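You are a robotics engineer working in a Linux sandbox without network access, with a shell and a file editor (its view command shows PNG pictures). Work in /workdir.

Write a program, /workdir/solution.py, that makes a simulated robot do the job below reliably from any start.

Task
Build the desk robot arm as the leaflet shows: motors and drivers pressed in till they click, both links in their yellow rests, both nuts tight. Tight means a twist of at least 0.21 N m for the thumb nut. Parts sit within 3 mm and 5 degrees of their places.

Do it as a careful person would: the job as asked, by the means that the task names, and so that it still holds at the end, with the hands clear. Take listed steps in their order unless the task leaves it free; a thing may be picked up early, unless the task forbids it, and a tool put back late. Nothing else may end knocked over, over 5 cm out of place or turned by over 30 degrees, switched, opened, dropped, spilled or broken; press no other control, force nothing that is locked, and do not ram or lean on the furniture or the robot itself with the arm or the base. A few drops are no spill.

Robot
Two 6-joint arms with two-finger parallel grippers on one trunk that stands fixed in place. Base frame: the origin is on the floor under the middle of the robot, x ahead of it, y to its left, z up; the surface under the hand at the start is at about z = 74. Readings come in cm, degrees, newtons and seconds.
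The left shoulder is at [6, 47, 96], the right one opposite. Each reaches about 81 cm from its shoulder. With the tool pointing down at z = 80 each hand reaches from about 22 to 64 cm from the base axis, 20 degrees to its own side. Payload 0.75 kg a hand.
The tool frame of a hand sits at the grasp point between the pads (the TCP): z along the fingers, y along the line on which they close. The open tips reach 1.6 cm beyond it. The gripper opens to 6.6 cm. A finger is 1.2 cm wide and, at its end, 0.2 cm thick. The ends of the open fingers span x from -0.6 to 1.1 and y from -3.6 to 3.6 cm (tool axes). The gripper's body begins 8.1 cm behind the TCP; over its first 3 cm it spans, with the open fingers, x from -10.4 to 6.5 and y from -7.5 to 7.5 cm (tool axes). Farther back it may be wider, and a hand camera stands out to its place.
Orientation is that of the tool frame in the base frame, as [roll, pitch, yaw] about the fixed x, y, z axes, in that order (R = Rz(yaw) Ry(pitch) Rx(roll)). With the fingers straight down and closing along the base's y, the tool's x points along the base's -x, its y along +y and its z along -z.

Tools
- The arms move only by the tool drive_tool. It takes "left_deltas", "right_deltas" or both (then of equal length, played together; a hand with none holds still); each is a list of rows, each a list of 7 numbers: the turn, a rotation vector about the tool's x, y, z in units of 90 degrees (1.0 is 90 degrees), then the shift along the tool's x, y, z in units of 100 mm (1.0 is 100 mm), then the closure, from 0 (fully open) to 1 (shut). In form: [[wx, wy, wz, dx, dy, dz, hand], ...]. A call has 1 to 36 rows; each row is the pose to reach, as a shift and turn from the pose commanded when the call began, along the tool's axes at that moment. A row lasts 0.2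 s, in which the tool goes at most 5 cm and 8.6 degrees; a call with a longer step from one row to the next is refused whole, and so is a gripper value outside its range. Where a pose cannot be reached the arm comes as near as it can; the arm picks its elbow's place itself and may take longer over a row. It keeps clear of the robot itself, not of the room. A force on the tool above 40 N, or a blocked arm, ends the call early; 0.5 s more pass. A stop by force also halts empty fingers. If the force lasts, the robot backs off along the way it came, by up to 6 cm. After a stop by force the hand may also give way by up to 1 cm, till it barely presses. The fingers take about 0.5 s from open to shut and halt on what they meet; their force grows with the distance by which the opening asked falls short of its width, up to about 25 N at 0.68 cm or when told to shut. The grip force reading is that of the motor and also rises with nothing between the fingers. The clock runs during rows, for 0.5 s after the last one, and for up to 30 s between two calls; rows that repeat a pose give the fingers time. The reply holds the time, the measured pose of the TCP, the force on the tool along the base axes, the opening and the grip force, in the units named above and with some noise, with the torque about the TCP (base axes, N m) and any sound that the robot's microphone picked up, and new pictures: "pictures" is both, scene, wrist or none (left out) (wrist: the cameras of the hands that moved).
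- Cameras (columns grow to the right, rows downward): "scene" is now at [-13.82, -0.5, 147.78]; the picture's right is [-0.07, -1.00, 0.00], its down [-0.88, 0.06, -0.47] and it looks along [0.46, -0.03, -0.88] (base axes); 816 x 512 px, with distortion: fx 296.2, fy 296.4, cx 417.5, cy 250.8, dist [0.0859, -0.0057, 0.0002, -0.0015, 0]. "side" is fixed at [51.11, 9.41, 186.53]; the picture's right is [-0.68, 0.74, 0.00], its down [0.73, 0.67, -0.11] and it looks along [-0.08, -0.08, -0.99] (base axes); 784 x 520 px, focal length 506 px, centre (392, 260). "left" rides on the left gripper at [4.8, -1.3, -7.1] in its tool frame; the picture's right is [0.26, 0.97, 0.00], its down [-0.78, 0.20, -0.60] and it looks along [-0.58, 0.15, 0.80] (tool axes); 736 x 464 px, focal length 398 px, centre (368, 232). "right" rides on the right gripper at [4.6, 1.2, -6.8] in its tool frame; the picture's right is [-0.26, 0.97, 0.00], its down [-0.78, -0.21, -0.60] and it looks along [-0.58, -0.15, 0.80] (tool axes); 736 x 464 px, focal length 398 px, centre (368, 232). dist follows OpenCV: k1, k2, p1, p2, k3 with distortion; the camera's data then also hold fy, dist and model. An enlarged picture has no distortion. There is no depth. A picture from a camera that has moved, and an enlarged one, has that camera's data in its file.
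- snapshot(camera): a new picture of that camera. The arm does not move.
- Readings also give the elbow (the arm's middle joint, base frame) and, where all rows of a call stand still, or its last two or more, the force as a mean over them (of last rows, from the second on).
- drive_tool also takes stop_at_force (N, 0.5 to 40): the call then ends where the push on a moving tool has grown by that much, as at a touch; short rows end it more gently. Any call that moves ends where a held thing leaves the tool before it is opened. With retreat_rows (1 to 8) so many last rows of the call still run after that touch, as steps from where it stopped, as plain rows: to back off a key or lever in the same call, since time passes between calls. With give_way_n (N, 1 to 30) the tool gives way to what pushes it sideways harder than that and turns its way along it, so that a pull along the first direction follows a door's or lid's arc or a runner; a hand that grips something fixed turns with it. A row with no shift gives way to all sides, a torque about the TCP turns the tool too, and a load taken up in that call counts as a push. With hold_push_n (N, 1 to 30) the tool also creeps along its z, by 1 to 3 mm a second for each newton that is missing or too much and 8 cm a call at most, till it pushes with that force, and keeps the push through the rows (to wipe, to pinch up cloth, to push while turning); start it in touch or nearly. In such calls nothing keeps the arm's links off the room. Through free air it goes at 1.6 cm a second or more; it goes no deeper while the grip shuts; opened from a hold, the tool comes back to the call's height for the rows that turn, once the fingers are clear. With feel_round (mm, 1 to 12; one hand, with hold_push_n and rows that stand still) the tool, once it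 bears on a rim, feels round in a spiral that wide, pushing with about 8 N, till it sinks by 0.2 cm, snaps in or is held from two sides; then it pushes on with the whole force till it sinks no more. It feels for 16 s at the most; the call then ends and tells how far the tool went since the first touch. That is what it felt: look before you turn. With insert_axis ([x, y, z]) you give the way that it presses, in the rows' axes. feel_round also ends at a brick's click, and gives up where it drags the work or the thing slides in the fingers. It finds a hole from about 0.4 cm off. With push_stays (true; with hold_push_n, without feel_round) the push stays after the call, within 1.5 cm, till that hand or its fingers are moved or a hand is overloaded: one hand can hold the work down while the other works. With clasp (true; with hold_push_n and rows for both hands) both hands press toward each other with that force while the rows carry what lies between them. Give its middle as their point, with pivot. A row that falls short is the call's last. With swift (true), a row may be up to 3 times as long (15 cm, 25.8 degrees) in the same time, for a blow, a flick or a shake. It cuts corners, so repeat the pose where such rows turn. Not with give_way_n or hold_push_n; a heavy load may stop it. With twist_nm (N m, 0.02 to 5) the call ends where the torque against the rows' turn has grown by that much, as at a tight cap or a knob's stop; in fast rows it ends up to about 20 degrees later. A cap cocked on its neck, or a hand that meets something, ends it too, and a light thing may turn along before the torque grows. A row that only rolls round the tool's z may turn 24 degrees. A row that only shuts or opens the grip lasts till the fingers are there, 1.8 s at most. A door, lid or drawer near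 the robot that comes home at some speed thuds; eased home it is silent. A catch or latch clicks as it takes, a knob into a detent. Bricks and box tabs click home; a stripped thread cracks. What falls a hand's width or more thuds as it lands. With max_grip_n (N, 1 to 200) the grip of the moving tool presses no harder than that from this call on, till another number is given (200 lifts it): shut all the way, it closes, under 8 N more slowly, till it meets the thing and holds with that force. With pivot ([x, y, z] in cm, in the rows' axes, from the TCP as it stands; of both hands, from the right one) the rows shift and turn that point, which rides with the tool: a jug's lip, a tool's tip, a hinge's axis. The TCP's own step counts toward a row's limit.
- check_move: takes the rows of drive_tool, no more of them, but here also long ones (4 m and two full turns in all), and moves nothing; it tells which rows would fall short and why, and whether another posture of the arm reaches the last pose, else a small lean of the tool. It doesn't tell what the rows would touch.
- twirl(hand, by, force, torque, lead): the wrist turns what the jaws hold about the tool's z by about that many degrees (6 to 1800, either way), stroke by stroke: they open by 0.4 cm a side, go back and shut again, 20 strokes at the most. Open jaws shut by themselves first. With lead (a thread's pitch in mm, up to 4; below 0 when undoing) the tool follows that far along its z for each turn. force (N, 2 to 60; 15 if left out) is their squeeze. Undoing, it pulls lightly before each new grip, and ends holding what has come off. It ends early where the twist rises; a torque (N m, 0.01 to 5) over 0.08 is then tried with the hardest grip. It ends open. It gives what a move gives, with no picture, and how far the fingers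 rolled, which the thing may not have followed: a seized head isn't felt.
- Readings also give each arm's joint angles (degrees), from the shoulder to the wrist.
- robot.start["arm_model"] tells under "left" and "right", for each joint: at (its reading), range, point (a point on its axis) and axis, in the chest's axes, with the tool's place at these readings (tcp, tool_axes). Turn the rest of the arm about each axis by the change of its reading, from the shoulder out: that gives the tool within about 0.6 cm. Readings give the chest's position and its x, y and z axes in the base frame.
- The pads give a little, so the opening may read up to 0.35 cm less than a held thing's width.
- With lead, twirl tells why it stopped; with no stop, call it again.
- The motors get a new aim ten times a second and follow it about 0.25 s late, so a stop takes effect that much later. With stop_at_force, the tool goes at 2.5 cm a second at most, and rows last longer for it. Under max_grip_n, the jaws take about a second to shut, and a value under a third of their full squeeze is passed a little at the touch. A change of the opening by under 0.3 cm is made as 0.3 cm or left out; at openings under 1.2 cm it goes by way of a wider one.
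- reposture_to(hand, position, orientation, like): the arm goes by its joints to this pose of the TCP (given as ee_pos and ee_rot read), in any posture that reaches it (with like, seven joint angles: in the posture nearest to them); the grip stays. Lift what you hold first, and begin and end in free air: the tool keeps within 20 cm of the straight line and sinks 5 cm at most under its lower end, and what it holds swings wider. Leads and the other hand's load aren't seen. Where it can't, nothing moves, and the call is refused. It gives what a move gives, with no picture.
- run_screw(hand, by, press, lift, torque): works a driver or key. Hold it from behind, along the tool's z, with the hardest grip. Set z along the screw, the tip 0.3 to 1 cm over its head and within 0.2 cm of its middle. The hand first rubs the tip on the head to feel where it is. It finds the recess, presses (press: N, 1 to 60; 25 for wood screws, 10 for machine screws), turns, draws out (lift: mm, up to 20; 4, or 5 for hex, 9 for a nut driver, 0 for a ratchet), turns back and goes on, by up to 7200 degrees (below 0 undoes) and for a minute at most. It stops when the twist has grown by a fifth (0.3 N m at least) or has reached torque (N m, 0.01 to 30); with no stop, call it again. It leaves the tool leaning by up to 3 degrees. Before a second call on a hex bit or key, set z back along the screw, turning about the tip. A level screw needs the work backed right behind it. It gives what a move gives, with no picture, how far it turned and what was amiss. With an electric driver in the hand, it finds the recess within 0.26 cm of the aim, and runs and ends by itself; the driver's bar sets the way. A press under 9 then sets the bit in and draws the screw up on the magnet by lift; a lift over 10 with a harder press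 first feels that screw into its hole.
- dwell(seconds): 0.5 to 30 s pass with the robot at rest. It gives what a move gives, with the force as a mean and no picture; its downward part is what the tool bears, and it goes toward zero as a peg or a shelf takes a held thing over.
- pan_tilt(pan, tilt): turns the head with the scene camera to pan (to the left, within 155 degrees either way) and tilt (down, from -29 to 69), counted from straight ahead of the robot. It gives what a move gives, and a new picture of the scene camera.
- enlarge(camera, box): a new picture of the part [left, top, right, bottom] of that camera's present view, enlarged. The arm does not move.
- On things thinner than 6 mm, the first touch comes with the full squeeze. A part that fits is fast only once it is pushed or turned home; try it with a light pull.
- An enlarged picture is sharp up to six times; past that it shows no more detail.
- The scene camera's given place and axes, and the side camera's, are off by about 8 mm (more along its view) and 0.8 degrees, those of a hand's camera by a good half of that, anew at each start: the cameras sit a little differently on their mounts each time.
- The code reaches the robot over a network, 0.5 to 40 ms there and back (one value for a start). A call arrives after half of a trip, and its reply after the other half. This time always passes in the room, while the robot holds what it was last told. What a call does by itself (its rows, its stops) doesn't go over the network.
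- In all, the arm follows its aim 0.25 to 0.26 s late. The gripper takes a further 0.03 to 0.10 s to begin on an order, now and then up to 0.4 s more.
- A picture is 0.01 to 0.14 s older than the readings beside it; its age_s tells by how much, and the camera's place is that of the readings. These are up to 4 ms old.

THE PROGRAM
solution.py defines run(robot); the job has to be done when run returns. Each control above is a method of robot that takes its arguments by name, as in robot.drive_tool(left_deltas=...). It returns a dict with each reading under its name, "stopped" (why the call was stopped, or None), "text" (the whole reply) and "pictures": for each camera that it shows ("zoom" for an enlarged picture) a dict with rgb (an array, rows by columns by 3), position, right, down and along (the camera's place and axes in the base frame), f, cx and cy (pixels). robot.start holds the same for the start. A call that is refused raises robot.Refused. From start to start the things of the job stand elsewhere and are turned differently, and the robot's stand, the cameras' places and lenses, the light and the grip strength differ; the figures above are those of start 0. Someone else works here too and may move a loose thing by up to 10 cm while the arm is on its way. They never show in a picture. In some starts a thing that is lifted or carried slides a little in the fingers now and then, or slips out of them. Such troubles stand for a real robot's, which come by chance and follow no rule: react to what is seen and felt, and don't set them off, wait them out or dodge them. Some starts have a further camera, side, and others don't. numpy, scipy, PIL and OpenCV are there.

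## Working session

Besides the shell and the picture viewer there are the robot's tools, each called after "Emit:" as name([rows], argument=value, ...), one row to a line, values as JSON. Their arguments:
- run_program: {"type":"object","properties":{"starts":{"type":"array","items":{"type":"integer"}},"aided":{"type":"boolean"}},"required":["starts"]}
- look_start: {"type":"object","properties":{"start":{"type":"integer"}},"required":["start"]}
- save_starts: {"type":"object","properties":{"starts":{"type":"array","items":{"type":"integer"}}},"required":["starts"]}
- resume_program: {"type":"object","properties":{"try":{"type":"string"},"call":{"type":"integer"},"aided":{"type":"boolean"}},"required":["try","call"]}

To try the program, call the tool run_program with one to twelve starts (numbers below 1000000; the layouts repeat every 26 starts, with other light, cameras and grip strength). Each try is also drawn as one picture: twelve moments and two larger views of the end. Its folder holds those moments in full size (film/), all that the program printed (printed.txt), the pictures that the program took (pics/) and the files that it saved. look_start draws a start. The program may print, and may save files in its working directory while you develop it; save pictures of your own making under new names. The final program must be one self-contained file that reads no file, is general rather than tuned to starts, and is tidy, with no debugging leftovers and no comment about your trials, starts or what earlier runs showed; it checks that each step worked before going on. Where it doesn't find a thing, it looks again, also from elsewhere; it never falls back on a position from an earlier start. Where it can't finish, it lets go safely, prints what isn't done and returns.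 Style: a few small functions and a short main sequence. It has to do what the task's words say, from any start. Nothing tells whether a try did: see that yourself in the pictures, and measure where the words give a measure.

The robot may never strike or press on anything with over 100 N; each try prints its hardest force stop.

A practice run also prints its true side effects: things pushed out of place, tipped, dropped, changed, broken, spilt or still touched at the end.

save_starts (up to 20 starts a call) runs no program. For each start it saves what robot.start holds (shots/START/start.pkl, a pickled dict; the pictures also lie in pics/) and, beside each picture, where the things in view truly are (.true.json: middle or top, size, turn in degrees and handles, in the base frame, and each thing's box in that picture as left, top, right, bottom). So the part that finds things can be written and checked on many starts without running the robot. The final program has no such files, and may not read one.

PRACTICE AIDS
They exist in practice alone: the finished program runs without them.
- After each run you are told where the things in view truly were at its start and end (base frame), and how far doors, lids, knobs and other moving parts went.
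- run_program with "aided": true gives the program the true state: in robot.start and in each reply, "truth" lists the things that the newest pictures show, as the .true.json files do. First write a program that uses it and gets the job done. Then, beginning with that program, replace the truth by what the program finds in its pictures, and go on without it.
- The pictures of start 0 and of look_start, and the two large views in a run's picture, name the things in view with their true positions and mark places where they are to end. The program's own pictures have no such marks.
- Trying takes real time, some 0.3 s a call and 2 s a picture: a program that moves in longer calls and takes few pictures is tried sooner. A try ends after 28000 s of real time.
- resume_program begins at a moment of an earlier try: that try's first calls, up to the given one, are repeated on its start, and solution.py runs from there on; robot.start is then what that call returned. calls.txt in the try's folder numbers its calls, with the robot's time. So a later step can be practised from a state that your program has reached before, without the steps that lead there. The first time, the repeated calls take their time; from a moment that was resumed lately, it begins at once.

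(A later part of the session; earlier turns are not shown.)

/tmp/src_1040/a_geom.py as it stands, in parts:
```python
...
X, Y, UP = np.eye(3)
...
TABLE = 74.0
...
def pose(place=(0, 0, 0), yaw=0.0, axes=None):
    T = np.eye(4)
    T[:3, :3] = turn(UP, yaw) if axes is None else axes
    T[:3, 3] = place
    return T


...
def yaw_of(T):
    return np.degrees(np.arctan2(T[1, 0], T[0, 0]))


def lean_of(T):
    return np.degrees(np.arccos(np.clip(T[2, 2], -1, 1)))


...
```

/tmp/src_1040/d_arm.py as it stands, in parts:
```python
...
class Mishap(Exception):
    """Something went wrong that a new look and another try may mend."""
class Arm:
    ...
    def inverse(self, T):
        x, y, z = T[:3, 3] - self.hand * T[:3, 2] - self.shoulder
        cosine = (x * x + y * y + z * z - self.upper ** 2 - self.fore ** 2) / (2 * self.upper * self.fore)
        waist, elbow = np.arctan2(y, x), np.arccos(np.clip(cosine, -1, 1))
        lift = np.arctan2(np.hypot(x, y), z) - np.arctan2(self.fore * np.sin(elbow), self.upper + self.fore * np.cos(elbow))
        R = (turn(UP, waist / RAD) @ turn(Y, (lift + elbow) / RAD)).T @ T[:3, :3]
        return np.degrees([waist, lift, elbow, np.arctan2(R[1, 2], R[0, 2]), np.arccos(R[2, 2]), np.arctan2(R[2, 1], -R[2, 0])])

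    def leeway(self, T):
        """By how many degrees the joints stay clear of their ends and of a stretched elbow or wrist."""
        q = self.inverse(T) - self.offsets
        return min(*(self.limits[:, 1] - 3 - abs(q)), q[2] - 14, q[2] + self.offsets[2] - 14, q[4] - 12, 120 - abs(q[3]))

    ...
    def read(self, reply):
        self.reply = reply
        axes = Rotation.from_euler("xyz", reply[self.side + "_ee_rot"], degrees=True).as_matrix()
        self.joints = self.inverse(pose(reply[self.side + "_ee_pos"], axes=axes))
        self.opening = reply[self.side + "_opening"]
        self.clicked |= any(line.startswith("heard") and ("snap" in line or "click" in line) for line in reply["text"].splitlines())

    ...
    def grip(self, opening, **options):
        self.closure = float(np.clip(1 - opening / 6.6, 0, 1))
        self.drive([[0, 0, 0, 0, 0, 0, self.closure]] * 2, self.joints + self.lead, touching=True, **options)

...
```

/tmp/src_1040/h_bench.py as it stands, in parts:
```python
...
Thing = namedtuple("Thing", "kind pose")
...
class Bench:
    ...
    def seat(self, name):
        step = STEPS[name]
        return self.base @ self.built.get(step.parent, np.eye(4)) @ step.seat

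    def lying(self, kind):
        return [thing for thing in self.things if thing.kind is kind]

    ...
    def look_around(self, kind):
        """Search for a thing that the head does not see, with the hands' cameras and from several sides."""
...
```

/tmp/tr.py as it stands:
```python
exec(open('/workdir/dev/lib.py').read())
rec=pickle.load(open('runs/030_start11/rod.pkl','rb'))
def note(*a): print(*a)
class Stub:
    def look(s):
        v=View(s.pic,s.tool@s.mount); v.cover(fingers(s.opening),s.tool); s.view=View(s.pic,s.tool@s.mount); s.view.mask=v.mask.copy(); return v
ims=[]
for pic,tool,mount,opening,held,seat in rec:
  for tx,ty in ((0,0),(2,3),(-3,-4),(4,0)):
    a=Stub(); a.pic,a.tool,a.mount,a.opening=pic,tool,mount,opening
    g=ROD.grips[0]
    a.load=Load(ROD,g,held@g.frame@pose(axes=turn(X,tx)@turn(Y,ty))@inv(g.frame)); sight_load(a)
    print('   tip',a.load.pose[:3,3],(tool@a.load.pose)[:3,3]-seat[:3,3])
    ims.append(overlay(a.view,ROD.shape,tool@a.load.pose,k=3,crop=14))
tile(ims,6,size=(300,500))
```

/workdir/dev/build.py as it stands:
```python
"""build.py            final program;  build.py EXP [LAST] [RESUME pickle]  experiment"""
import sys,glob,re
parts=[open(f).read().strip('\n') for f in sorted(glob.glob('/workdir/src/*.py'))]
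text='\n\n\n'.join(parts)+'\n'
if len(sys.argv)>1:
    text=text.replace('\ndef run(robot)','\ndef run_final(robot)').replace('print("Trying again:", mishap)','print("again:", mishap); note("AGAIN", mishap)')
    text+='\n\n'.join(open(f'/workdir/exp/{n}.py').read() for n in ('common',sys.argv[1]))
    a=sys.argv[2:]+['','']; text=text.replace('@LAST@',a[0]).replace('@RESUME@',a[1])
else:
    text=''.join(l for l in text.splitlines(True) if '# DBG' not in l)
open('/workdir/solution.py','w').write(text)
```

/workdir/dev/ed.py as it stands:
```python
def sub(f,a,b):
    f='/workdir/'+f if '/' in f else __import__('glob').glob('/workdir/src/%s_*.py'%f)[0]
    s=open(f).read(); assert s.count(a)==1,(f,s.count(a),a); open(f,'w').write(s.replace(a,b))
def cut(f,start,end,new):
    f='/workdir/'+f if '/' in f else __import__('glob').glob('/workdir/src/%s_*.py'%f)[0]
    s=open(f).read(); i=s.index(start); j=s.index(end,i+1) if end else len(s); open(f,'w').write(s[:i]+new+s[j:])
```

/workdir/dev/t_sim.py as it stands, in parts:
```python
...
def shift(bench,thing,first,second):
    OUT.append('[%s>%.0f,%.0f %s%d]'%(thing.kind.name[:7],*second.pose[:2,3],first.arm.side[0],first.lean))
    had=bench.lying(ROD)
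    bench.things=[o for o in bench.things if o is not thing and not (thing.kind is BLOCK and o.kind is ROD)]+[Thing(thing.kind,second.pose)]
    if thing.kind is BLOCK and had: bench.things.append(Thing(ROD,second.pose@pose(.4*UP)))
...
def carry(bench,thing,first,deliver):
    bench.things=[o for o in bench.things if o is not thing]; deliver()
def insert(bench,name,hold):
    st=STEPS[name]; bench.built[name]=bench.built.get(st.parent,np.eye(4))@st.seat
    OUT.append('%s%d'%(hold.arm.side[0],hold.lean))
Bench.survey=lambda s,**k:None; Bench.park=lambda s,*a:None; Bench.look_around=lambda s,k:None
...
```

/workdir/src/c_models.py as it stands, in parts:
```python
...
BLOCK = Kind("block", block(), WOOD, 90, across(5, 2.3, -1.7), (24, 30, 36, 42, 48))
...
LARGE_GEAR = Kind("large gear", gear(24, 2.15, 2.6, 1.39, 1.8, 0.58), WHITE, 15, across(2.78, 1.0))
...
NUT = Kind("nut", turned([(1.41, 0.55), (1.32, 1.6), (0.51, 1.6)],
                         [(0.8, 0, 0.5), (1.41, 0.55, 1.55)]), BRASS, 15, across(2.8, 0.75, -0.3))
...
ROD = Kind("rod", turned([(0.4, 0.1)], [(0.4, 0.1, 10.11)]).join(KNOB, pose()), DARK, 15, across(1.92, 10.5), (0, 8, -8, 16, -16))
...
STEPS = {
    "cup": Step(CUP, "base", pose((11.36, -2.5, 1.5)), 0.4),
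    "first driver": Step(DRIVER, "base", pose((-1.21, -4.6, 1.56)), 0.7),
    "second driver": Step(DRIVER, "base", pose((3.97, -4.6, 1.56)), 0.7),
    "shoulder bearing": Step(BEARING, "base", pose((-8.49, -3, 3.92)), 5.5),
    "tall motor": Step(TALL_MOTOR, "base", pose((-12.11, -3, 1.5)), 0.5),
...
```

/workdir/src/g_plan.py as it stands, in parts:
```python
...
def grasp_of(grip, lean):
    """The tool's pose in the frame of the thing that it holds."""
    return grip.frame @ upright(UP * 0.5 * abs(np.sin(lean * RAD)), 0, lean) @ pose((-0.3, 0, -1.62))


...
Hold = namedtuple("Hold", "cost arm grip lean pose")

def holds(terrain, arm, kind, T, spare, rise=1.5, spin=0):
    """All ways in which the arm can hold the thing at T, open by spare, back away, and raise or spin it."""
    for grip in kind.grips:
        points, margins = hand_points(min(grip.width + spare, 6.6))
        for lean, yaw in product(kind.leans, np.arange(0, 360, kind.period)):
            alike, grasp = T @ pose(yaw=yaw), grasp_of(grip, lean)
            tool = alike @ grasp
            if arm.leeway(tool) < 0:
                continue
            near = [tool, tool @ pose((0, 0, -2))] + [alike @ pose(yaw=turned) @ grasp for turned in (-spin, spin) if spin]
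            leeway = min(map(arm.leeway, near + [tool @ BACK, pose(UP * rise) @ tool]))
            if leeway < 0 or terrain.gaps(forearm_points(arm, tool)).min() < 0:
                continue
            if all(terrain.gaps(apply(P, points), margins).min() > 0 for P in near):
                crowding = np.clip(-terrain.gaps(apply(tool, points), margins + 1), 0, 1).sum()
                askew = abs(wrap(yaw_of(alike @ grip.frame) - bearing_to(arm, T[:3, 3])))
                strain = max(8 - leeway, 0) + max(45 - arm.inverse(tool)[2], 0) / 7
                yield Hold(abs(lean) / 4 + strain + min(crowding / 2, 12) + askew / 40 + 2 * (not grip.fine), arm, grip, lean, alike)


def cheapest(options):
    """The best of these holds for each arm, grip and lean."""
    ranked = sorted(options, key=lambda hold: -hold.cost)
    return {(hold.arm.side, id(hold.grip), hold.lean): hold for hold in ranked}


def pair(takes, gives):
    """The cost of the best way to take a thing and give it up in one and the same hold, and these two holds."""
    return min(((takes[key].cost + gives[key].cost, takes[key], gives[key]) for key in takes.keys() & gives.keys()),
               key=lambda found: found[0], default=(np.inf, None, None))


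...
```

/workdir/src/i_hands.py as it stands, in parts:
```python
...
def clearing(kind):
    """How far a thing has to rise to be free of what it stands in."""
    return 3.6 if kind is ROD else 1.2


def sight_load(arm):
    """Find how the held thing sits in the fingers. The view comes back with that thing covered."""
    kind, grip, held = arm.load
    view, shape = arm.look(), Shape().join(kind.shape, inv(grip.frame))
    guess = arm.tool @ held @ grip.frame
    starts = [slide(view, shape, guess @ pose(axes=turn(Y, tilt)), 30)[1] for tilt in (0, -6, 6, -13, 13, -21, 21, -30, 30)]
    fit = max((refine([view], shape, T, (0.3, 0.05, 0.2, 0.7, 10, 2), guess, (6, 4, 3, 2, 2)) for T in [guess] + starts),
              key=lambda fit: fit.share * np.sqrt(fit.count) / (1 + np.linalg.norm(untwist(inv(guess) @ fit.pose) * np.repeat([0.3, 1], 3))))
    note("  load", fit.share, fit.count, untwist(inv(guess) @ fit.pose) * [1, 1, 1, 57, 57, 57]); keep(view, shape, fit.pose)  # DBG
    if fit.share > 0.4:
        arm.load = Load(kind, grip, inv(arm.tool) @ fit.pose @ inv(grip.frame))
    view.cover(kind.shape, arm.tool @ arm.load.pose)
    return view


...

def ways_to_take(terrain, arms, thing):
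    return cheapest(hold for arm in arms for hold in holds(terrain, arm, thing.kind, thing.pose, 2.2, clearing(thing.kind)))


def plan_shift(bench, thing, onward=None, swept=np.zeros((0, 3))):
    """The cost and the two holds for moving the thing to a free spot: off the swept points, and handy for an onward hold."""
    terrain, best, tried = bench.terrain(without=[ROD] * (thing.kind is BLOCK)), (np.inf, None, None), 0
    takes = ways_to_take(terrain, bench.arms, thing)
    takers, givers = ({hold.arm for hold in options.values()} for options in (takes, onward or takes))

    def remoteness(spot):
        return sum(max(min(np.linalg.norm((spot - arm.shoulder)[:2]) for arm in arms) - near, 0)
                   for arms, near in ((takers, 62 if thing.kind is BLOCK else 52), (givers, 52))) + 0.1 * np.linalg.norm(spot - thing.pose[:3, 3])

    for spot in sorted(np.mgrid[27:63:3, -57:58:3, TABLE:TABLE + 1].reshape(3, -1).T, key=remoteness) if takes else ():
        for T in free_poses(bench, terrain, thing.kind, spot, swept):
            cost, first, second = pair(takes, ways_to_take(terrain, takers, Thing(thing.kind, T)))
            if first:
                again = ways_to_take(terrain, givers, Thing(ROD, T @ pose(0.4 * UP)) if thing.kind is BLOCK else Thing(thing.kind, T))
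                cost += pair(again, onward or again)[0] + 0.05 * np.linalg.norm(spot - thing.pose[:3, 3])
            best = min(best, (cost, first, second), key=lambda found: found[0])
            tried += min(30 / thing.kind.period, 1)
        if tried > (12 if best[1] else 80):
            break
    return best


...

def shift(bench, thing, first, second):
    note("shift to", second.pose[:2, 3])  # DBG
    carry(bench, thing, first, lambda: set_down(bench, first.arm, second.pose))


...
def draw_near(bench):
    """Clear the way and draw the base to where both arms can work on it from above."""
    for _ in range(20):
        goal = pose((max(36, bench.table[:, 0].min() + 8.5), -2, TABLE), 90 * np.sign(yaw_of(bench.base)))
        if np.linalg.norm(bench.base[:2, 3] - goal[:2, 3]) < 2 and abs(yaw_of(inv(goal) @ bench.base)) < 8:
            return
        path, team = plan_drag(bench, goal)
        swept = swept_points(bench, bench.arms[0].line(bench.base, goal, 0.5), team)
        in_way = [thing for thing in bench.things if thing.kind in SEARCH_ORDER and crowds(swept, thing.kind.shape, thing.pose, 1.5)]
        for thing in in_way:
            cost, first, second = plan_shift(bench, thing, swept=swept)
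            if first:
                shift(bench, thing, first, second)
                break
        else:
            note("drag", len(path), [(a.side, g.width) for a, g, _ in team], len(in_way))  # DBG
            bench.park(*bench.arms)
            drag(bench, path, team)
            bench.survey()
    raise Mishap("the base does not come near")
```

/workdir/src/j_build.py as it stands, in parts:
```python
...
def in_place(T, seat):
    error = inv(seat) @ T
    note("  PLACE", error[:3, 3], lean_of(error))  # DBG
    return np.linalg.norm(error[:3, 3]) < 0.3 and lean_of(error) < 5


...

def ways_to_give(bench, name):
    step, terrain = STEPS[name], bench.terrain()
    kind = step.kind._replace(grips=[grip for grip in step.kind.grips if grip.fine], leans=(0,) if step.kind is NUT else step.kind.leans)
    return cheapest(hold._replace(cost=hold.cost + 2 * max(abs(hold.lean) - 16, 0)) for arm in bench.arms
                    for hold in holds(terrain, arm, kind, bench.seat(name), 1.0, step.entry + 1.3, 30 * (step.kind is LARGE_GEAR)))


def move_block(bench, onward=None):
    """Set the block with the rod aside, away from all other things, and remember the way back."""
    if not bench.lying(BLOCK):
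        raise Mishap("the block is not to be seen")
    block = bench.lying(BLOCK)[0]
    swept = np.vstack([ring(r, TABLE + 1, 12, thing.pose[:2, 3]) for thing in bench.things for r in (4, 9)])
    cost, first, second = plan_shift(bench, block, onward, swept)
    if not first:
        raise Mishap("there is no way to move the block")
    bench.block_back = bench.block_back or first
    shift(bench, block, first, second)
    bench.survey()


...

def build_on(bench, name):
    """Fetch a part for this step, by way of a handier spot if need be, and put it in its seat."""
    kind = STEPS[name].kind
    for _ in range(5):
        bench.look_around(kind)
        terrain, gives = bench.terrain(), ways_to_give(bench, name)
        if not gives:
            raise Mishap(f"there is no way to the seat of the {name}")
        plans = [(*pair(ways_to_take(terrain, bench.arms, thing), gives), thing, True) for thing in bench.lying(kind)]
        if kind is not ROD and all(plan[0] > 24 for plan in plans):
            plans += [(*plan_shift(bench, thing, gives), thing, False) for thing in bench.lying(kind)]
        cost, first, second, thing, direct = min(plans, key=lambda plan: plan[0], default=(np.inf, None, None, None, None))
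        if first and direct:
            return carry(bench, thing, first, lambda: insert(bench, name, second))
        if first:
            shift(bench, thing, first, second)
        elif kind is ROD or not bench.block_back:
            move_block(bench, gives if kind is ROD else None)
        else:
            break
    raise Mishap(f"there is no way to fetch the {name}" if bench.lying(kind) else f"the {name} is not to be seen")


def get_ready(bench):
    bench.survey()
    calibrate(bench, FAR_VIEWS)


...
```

View /tmp/m.png

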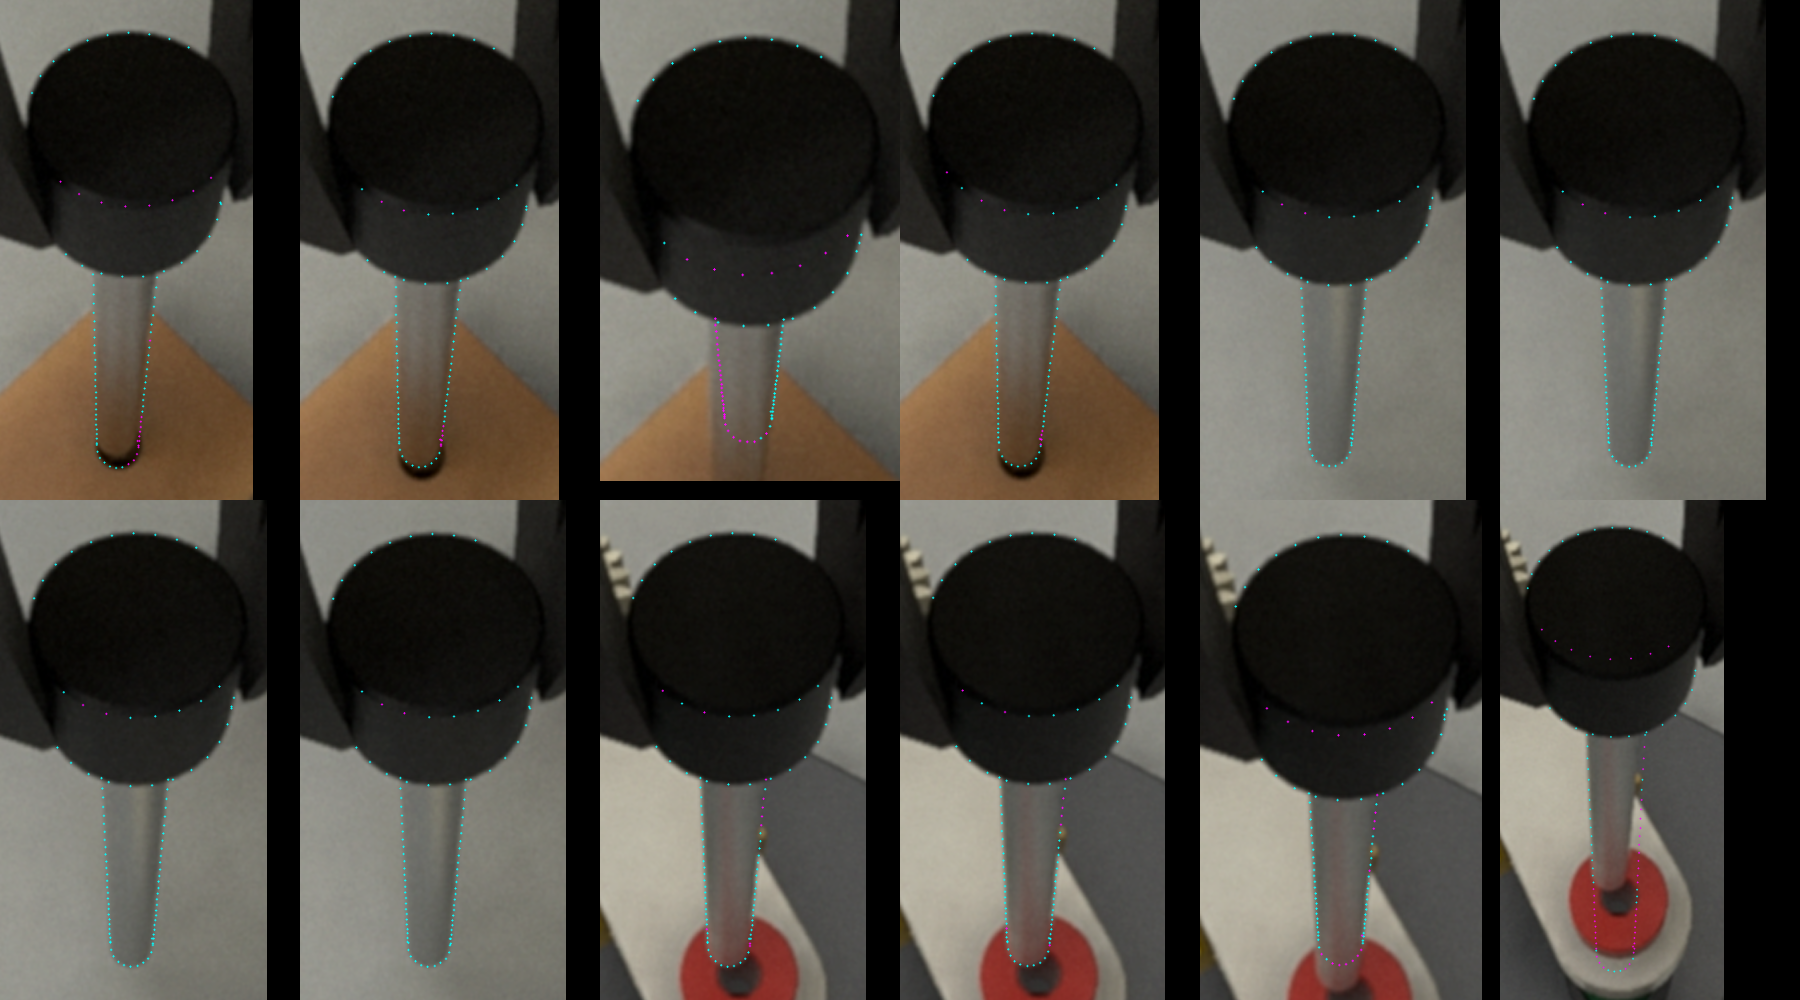

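```bash
cd /workdir; cat > /tmp/e4.py <<'E'
exec(open('/workdir/dev/ed.py').read())
sub('i','''for tilt in (0, -6, 6, -13, 13, -21, 21, -30, 30)]''','''
              for tilt in (-30, -21, -14, -9, -6, -4, -2, 0, 2, 4, 6, 9, 14, 21, 30)]''')
sub('i','''30)[1] \n''','''30)[1]\n''')
E
python3 /tmp/e4.py; python3 /tmp/tr.py | grep tip; python3 dev/build.py main x
```

```text
   tip [ 0.07  0.19 12.1 ] [ 10.81 -37.16   1.75]
   tip [ 0.1  0.2 12.1] [ 10.79 -37.14   1.75]
   tip [ 0.09  0.15 12.16] [ 10.8  -37.19   1.69]
   tip [ 0.1   0.21 12.11] [ 10.78 -37.14   1.74]
   tip [ 0.14  0.04 12.2 ] [  4.9  -27.47  -0.21]
   tip [ 0.14  0.05 12.2 ] [  4.9  -27.47  -0.21]
   tip [ 0.13  0.04 12.2 ] [  4.91 -27.48  -0.21]
   tip [ 0.14  0.05 12.2 ] [  4.9  -27.46  -0.21]
   tip [ 0.16  0.06 12.21] [0.05 0.27 9.77]
   tip [ 0.16  0.06 12.21] [0.04 0.27 9.77]
   tip [-0.25 -0.08 12.13] [0.44 0.46 9.86]
   tip [ 0.16  0.07 12.21] [0.04 0.28 9.77]
```

Emit:
resume_program(try="027_start11", call=1855)

```text
start 11: the program ran to its end; ended at 2109 s after 119 calls; force stops 0; side effects: none; picture: runs/031_start11/film.png
truly, at the start (base frame, cm): arm base middle [48.5, -7.0, 78.7], turned -90.0 degrees; upper arm link middle [60.5, 25.9, 78.0], turned 3.0 degrees; forearm link middle [47.9, -36.7, 75.0], turned -28.0 degrees; ball bearing middle [56.7, 11.7, 74.4], turned 163.0 degrees; large gear middle [43.6, 22.5, 74.9], turned 113.0 degrees; small gear middle [33.8, 36.5, 74.8], turned -52.0 degrees; ball bearing middle [36.2, -48.9, 74.4], turned 88.0 degrees; large gear middle [32.3, -41.2, 74.9], turned -85.0 degrees; small gear middle [47.2, -26.5, 74.8], turned -138.0 degrees; suction cup middle [36.7, -28.4, 75.2], turned -116.0 degrees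; guide bush middle [27.7, -14.1, 75.2], turned -82.0 degrees; lift rod middle [62.9, -38.0, 80.2], turned -86.0 degrees; tall motor middle [34.9, 18.6, 77.1], turned 161.0 degrees; short motor middle [69.1, -40.7, 76.4], turned -69.0 degrees; thumb nut middle [52.0, 18.9, 74.8], turned -3.0 degrees; motor driver middle [26.6, 13.3, 75.2], turned 76.0 degrees
truly, at the end (base frame, cm): arm base middle [37.1, -2.4, 78.7], turned -90.0 degrees; upper arm link middle [37.1, 0.9, 82.9], turned -60.0 degrees; forearm link middle [37.3, -9.0, 83.5], turned -120.0 degrees; large gear middle [34.2, 6.1, 81.2], turned 113.0 degrees; small gear middle [34.2, 9.8, 81.2], turned -64.0 degrees; large gear middle [40.1, -4.3, 84.7], turned -61.0 degrees; small gear middle [38.3, -1.1, 84.7], turned -136.0 degrees; suction cup middle [34.5, -13.9, 76.6], turned -88.0 degrees; guide bush middle [34.6, -13.8, 83.6], turned -84.0 degrees; lift rod middle [34.6, -13.9, 82.4], turned -13.0 degrees; tall motor middle [34.2, 9.8, 78.6], turned 90.0 degrees; short motor middle [38.3, -1.1, 82.8], turned 29.0 degrees; thumb nut middle [34.2, 6.1, 82.9], turned -147.0 degrees; motor driver middle [32.4, -6.4, 76.8], turned 89.0 degrees; thumb nut middle [40.1, -4.3, 86.4], turned 143.0 degrees; motor driver middle [32.5, -1.2, 76.8], turned 90.0 degrees
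resume (np.float64(3.3), -21, '/workdir/runs/027_start11/state_rod.pkl')
built 17 cpu 5
```

```bash
cd /workdir; cut -c1-140 runs/031_start11/log.txt | grep -v "  land " | head -90
```

```text
1856 1983 ===== rod cpu 0.53
1856 1983 take rod right 0 [ 45.14 -50.79]
1859 1988   seen 0.61 57 [-0.12 -0.62  0.05  0.15 -0.14 -0.  ]
1861 1990   seen 0.59 56 [-0.03 -0.    0.01  0.12 -0.07 -0.  ]
1869 2001   load 0.92 93 [ 0.01 -0.01 -0.02  1.02 -1.37 -0.  ]
1869 2001   base 0.81 759 [ 0.08 -0.06 -0.01]
1869 2001   part bush 0.69 64 [-0.08  0.02  0.   -0.   -0.01  0.  ]
1869 2001   HOP rod right 0 (0, 0) 71.09
1884 2013   load 0.86 92 [-0.   -0.01  0.01 -0.23 -0.28  0.  ]
1884 2013   base 0.83 685 [ 0.01  0.01 -0.01]
1884 2013   part bush 0.80 60 [-0.09  0.02  0.   -0.   -0.01 -0.  ]
1884 2013   PROBE rod right kin [0.21 0.27 8.3 ] seen [0.22 0.22 8.3 ] tilt 0.76 ahead [0.52 0.26]
1887 2016   load 0.90 92 [ 0.   -0.01  0.01 -0.39 -0.42  0.  ]
1887 2016   base 0.81 710 [ 0.05 -0.   -0.01]
1887 2016   part bush 0.80 61 [-0.12  0.03  0.   -0.   -0.02 -0.  ]
1887 2016   HOP rod right 0 (0, 0) 69.76
1898 2025     low 7.57 [0.03 0.05 7.6 ] [5.0, 7.7, 0.1]
1899 2026     low 7.12 [-0.    0.01  7.06] [0.7, 1.1, 1.8]
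1900 2027     low 6.67 [0.01 0.03 6.58] [-0.3, 1.2, 2.5]
1901 2028     low 6.22 [0.06 0.   6.17] [1.4, 0.7, 1.5]
1902 2029     low 5.77 [ 0.02 -0.03  5.68] [0.8, 0.4, 2.5]
1903 2030     low 5.32 [ 0.04 -0.01  5.24] [-0.3, 0.6, 2.3]
1904 2031     low 4.87 [ 0.05 -0.02  4.77] [0.7, 0.8, 2.4]
1905 2032     low 4.42 [0.1  0.03 4.35] [-0.4, 0.8, 1.9]
1906 2033     low 3.97 [0.11 0.03 3.88] [0.9, 1.0, 1.8]
1907 2034     low 3.52 [ 0.11 -0.01  3.42] [0.6, 0.8, 2.4]
1908 2035     low 3.07 [ 0.1  -0.02  2.97] [1.6, 0.8, 2.4]
1909 2036     low 2.62 [0.09 0.02 2.55] [1.8, 0.5, 2.0]
1910 2036     low 2.17 [ 0.08 -0.06  2.08] [0.6, 0.8, 2.1]
1911 2037     low 1.72 [ 0.11 -0.02  1.68] [0.7, 1.2, 2.6]
1912 2038     low 1.27 [ 0.12 -0.03  1.17] [0.4, -0.2, 2.2]
1913 2039     low 0.82 [ 0.11 -0.04  0.76] [1.0, -0.9, 2.5]
1914 2040     low 0.37 [ 0.1  -0.03  0.27] [1.5, 0.4, 2.0]
1915 2041     low -0.08 [0.11 0.04 0.07] [1.1, 2.0, 8.5]
1916 2042     pressed 12 88.50 [0.4, 0.1, 11.8] 
1917 2043     pressed 20 88.48 [0.0, -0.6, 19.0] 
1918 2044   KIN [0.18 0.16 0.05]
1919 2045   load 0.37 94 [-0.04  0.01  0.06  0.12  2.07  0.  ]
1919 2045   base 0.78 545 [-0.01  0.06 -0.02]
1919 2045   part bush 0.22 37 [-0.02  0.    0.    0.   -0.   -0.  ]
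1919 2045   PLACE [-0.31  0.06  0.08] 0.73
1920 2046   load 0.35 94 [-0.04  0.01  0.05  0.08  2.1  -0.  ]
1920 2046   base 0.77 547 [ 0.    0.   -0.02]
1920 2046   part bush 0.38 35 [-0.09 -0.    0.    0.   -0.01  0.  ]
1920 2046   PROBE rod right kin [0.21 0.24 0.08] seen [0.16 0.16 0.08] tilt 0.82 ahead [0.52 0.27]
1923 2052   load 0.90 91 [-0.01 -0.    0.02 -0.58  0.73  0.  ]
1923 2052   base 0.85 706 [-0.03 -0.07 -0.  ]
1923 2052   part bush 0.75 59 [-0.01  0.01  0.   -0.   -0.    0.  ]
1923 2052   HOP rod right 0 (1, 0) 70.00
1930 2058     low 7.62 [ 0.01 -0.04  7.72] [5.8, 8.1, -0.4]
1931 2058     low 7.17 [-0.02 -0.13  7.  ] [-3.7, -2.5, -0.9]
1932 2059     low 6.72 [ 0.07 -0.02  6.69] [1.0, 1.2, 2.1]
1933 2060     low 6.27 [ 0.07 -0.05  6.21] [-0.3, 0.9, 1.4]
1934 2061     low 5.82 [ 0.06 -0.1   5.79] [0.8, 0.5, 1.9]
1935 2062     low 5.37 [ 0.06 -0.11  5.4 ] [0.5, 0.2, 1.2]
1936 2063     low 4.92 [ 0.05 -0.12  4.9 ] [0.7, 0.8, 2.0]
1937 2064     low 4.47 [ 0.11 -0.08  4.4 ] [0.7, 0.7, 2.1]
1938 2065     low 4.02 [ 0.11 -0.09  4.  ] [0.7, 0.7, 2.0]
1939 2066     low 3.57 [ 0.12 -0.06  3.56] [0.8, 1.2, 2.4]
1940 2067     low 3.12 [ 0.11 -0.09  3.14] [0.5, 0.4, 2.6]
1941 2068     low 2.67 [ 0.12 -0.08  2.65] [1.0, 0.9, 2.2]
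1942 2069     low 2.22 [ 0.13 -0.08  2.22] [0.6, 0.6, 2.2]
1943 2070     low 1.77 [ 0.16 -0.1   1.74] [-0.1, 1.0, 2.9]
1944 2071     low 1.32 [ 0.17 -0.09  1.28] [0.4, 1.0, 2.2]
1945 2072     low 0.87 [0.23 0.02 1.15] [-0.5, 1.1, 6.7]
1946 2073     low 0.42 [ 0.13 -0.11  0.43] [0.4, 1.6, 2.2]
1947 2074     low -0.03 [ 0.15 -0.07  0.05] [0.5, 2.3, 7.6]
1948 2074     pressed 12 88.48 [-3.3, -4.0, 7.7] 
1949 2075     pressed 20 88.45 [-3.8, -4.6, 17.0] 
1950 2076   KIN [ 0.06 -0.19  0.04]
1951 2077   load 0.39 92 [-0.03  0.02  0.05  0.66  0.99 -0.  ]
1951 2077   base 0.78 504 [ 0.02  0.05 -0.01]
1951 2077   part bush 0.32 34 [-0.03  0.04  0.   -0.01 -0.   -0.  ]
1951 2077   PLACE [0.04 0.13 0.08] 0.77
1956 2082   base 0.80 706 [-0.01 -0.05  0.  ]
1956 2082   CHECK rod 0.95 56 [ 0.02  0.06  0.12 -0.11 -0.52  0.  ]
1957 2084 ===== end cpu 4.58
1957 2084 shift to [ 62.66 -38.11]
1957 2084 take block right 24 [ 45.14 -50.79]
1960 2090   seen 0.95 62 [-0.04 -0.48  0.3  -0.09 -0.33  0.05]
1962 2092   seen 0.90 60 [-0.02 -0.01  0.03 -0.11 -0.25 -0.06]
1968 2100   load 0.88 51 [ 0.09 -0.02  0.03 -0.19 -0.45  0.82]
```

View /workdir/runs/031_start11/film.png

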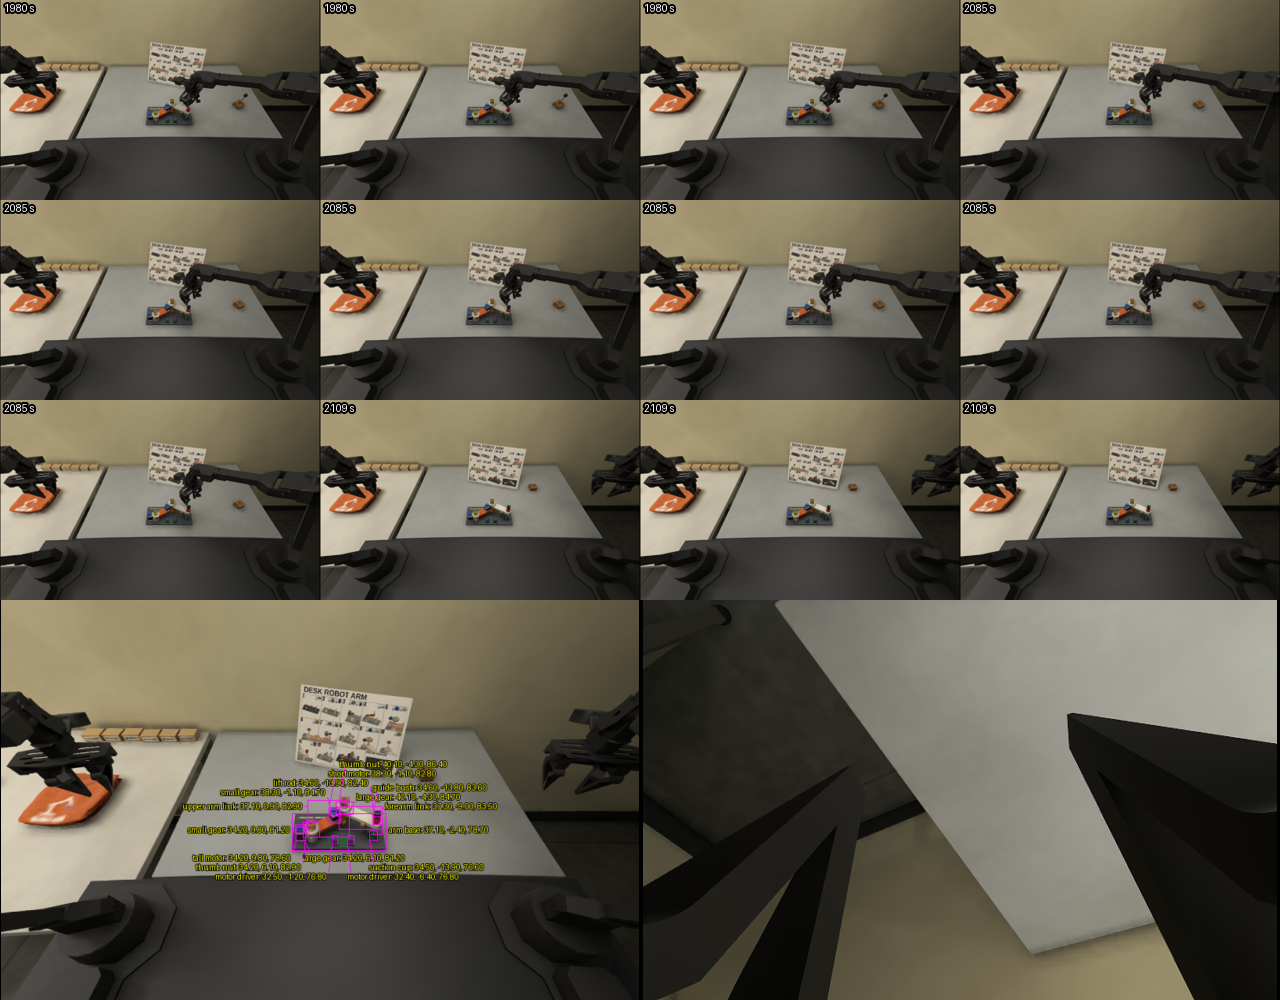

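```bash
cd /workdir
cat > /tmp/e5.py <<'E'
exec(open('/workdir/dev/ed.py').read())
sub('j','np.linalg.norm(error[:3, 3]) < 0.3 and lean_of(error) < 5','np.linalg.norm(error[:2, 3]) < 0.6 and abs(error[2, 3]) < 0.3 and lean_of(error) < 5')
sub('g','def holds(terrain, arm, kind, T, spare, rise=1.5, spin=0):','def holds(terrain, arm, kind, T, spare, rise=1.5, spin=0, least=0):')
sub('g','if arm.leeway(tool) < 0:','if arm.leeway(tool) < least:')
sub('g','if leeway < 0 or','if leeway < least or')
sub('g','back away, and raise or spin it."""','back away, and raise or spin it, with the least leeway."""')
sub('i','''def ways_to_take(terrain, arms, thing):
    return cheapest(hold for arm in arms for hold in holds(terrain, arm, thing.kind, thing.pose, 2.2, clearing(thing.kind)))''',
'''def ways_to_take(terrain, arms, thing, least=0, among=None):
    """The best holds on a thing; if asked, only those whose arm, grip and lean are among the given ones."""
    kinds = [(arm, thing.kind) for arm in arms] if among is None else [
        (hold.arm, thing.kind._replace(grips=[hold.grip], leans=[hold.lean])) for hold in among.values()]
    return cheapest(hold for arm, kind in kinds for hold in holds(terrain, arm, kind, thing.pose, 2.2, clearing(thing.kind), 0, least))''')
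cut('i','            cost, first, second = pair(takes, ways_to_take','            best = min(best','''            laid = Thing(thing.kind, T)
            again = ways_to_take(terrain, givers, Thing(ROD, T @ pose(0.4 * UP)) if thing.kind is BLOCK and onward else laid, 4, onward)
            cost, first, second = pair(takes, ways_to_take(terrain, takers, laid, 2, takes) if again else {})
            cost += pair(again, onward or again)[0] + 0.05 * np.linalg.norm(spot - thing.pose[:3, 3])
''')
sub('i','''-2, TABLE), 90 * np.sign(yaw_of(bench.base)))''','''-7 - 5 * way, TABLE), 90 * way)''')
sub('i','''    for _ in range(20):
        goal =''','''    way = np.sign(yaw_of(bench.base))
    for _ in range(20):
        goal =''')
cut('j','def ways_to_give','def move_block','''def ways_to_give(bench, name):
    """The best holds for putting a part in. Fine steering wants an upright hand and a well bent elbow."""
    step, terrain = STEPS[name], bench.terrain()
    kind = step.kind._replace(grips=[grip for grip in step.kind.grips if grip.fine], leans=(0,) if step.kind is NUT else step.kind.leans)

    def rated(hold):
        elbow = hold.arm.inverse(hold.pose @ grasp_of(hold.grip, hold.lean))[2]
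        return hold._replace(cost=hold.cost + 2 * max(abs(hold.lean) - 16, 0) + max(40 - elbow, 0) / 2)

    return cheapest(rated(hold) for arm in bench.arms
                    for hold in holds(terrain, arm, kind, bench.seat(name), 1.0, step.entry + 1.3, 30 * (step.kind is LARGE_GEAR)))


''')
sub('j','''    kind = STEPS[name].kind
    for _ in range(5):''','''    kind, bearable = STEPS[name].kind, 24
    for _ in range(5):''')
sub('j','all(plan[0] > 24 for','all(plan[0] > bearable for')
sub('j','''            shift(bench, thing, first, second)
        elif''','''            shift(bench, thing, first, second)
            bearable = 1000
        elif''')
s=open('/workdir/dev/t_sim.py').read()
s=s.replace("OUT.append('%s%d'%(hold.arm.side[0],hold.lean))","OUT.append('%s%d/%d'%(hold.arm.side[0],hold.lean,hold.arm.inverse(hold.pose@grasp_of(hold.grip,hold.lean))[2]))")
open('/workdir/dev/t_sim.py','w').write(s)
E
python3 /tmp/e5.py; (timeout 400 python3 dev/t_sim.py 1 4 0 > /tmp/s1.txt 2>&1 &); timeout 400 python3 dev/t_sim.py 12 20 8 > /tmp/s2.txt 2>&1; sleep 5; cat /tmp/s1.txt /tmp/s2.txt
```

```text
1 [bush>36,-39 r0] [cup>33,-33 r0] [nut>45,24 l0] [nut>36,-48 r0] [driver>33,30 l0] [small g>39,15 l0] drag2 [cup>48,0 r16] l16/53 [driver>48,0 l16] r16/85 [driver>48,0 l-16] r16/75 r16/105 [tall mo>33,9 l16] r16/103 [upper l>48,-2 l-32] r16/92 [small g>33,9 l0] r16/109 r0/89 r0/89 [bearing>57,-51 r34] r0/79 r0/83 r0/74 [small g>33,9 l0] r16/97 l16/31 [block>60,-54 r24] FAIL there is no way to fetch the elbow nut 59s
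4 [bush>30,-33 r0] [cup>30,9 l0] [small g>45,24 l0] [small g>39,-33 r0] [short m>33,-48 r0] [bearing>48,-39 r0] drag2 l8/41 r0/73 [driver>33,9 l0] r16/75 r0/90 [tall mo>30,9 l0] r8/100 [upper l>31,9 l0] r16/91 r0/94 r0/89 r0/89 l16/34 r0/83 r0/74 l-24/27 l16/31 [block>57,-54 r24] FAIL there is no way to fetch the elbow nut 53s
0 [bush>42,-36 r0] [cup>30,24 l0] [driver>39,-45 r0] [driver>45,24 l0] [small g>39,27 l0] [small g>36,21 l0] drag2 [cup>48,0 l16] r16/102 r0/58 l8/43 l0/71 l0/80 [upper l>54,21 l8] l0/67 l0/79 l0/70 [nut>57,45 l8] l0/70 r0/49 r0/42 r0/54 l8/48 r0/46 r0/46 r0/84 r0/82 46s
12 [cup>36,18 l0] [driver>33,-33 r0] [driver>39,-33 r0] [small g>45,24 l0] [small g>54,-33 r8] [bearing>48,-39 r0] drag2 l8/40 r0/71 r8/66 r0/88 [tall mo>33,9 l0] r16/102 [upper l>51,-15 l34] r0/88 r0/93 r0/87 r0/88 l16/32 [short m>57,-39 r40] r0/82 [forearm>43,-33 r-8] r0/73 l-24/28 l16/29 [block>57,-36 r24] FAIL there is no way to fetch the elbow nut 56s
20 [forearm>30,-48 r0] [bush>39,-33 r0] [nut>51,-27 r0] [driver>36,-39 r0] [small g>27,-42 r0] [tall mo>42,27 l0] [short m>39,21 l8] drag2 l8/41 r0/73 [driver>33,9 l0] r16/75 r0/90 [tall mo>30,9 l0] r8/100 [upper l>30,9 l0] r16/92 r0/94 [large g>30,12 l0] r16/104 r0/89 l16/34 [short m>45,18 l0] l22/23 r0/74 l-24/27 [large g>57,-51 r34] r0/77 [block>60,-51 r24] FAIL there is no way to fetch the elbow nut 86s
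8 [cup>30,33 l0] [driver>36,36 l0] [small g>57,-42 r8] [large g>30,42 l0] [large g>30,-33 r0] drag2 [cup>48,0 l16] r16/101 l0/53 l8/43 l0/72 l0/81 l0/67 l16/96 l0/71 l0/71 r0/46 [block>51,-3 r24] r16/52 r0/52 r0/36 r0/44 r0/44 r0/83 r16/97 [block>57,-29 r24] 33s
```

```bash
cd /workdir; cat > /tmp/e6.py <<'E'
exec(open('/workdir/dev/ed.py').read())
cut('j','def build_on','def get_ready','''def plan_fetch(bench, kind, gives, bearable):
    """The best next move: its cost and two holds, the thing, and whether it leads straight to the seat or to a handier spot."""
    terrain, things = bench.terrain(), bench.lying(kind)
    plans = [(*pair(ways_to_take(terrain, bench.arms, thing, among=gives), gives), thing, True) for thing in things]
    giver = min(gives.values(), key=lambda hold: hold.cost, default=None).arm
    anyhow = cheapest(Hold(0, giver, grip, lean, None) for grip in kind.grips for lean in kind.leans)
    if kind is not ROD and all(plan[0] > bearable for plan in plans):
        plans += [(*plan_shift(bench, thing, gives), thing, False) for thing in things]
    if kind is not ROD and not any(plan[1] for plan in plans):
        plans += [(*plan_shift(bench, thing, anyhow), thing, False) for thing in things if not ways_to_take(terrain, [giver], thing)]
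    return min(plans, key=lambda plan: plan[0], default=(np.inf, None, None, None, None))


def build_on(bench, name):
    """Fetch a part for this step, by way of handier spots if need be, and put it in its seat."""
    kind, bearable = STEPS[name].kind, 24
    for _ in range(5):
        bench.look_around(kind)
        gives = ways_to_give(bench, name)
        if not gives:
            raise Mishap(f"there is no way to the seat of the {name}")
        _, first, second, thing, direct = plan_fetch(bench, kind, gives, bearable)
        if first and direct:
            return carry(bench, thing, first, lambda: insert(bench, name, second))
        if first:
            shift(bench, thing, first, second)
            bearable = 1000
        elif kind is ROD or not bench.block_back:
            move_block(bench, gives if kind is ROD else None)
        else:
            break
    raise Mishap(f"there is no way to fetch the {name}" if bench.lying(kind) else f"the {name} is not to be seen")


''')
sub('j','key=lambda hold: hold.cost, default=None).arm','key=lambda hold: hold.cost).arm')
E
python3 /tmp/e6.py; (timeout 200 python3 dev/t_sim.py 1 > /tmp/s1.txt 2>&1 &); timeout 200 python3 dev/t_sim.py 20 > /tmp/s2.txt 2>&1; cat /tmp/s1.txt /tmp/s2.txt
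```

```text
1 [bush>36,-39 r0] [cup>33,-33 r0] [nut>45,24 l0] [nut>36,-48 r0] [driver>33,30 l0] [small g>39,15 l0] drag2 [cup>48,0 r16] l16/53 [driver>48,0 l16] r16/85 [driver>48,0 l-16] r16/75 r16/105 [tall mo>33,9 l16] r16/103 [upper l>48,-2 l-32] r16/92 [small g>33,9 l0] r16/109 r0/89 r0/89 [bearing>57,-51 r34] r0/79 r0/83 r0/74 [small g>33,9 l0] r16/97 l16/31 [nut>33,12 l0] [nut>51,-24 r22] r0/77 r0/34 r8/47 76s
20 [forearm>30,-48 r0] [bush>39,-33 r0] [nut>51,-27 r0] [driver>36,-39 r0] [small g>27,-42 r0] [tall mo>42,27 l0] [short m>39,21 l8] drag2 l8/41 r0/73 [driver>33,9 l0] r16/75 r0/90 [tall mo>30,9 l0] r8/100 [upper l>30,9 l0] r16/92 r0/94 [large g>30,12 l0] r16/104 r0/89 l16/34 [short m>45,18 l0] l22/23 r0/74 l-24/27 [large g>57,-51 r34] r0/77 [nut>30,12 l0] [nut>54,-27 r22] r0/77 r0/34 r8/47 88s
```

```bash
cd /workdir; python3 dev/build.py main x; python3 -c "import ast;ast.parse(open('solution.py').read())"; (timeout 1500 python3 dev/t_sim.py 2 3 4 5 6 7 9 10 11 12 14 18 24 > /tmp/s3.txt 2>&1 &)
```

```text
(no output)
```

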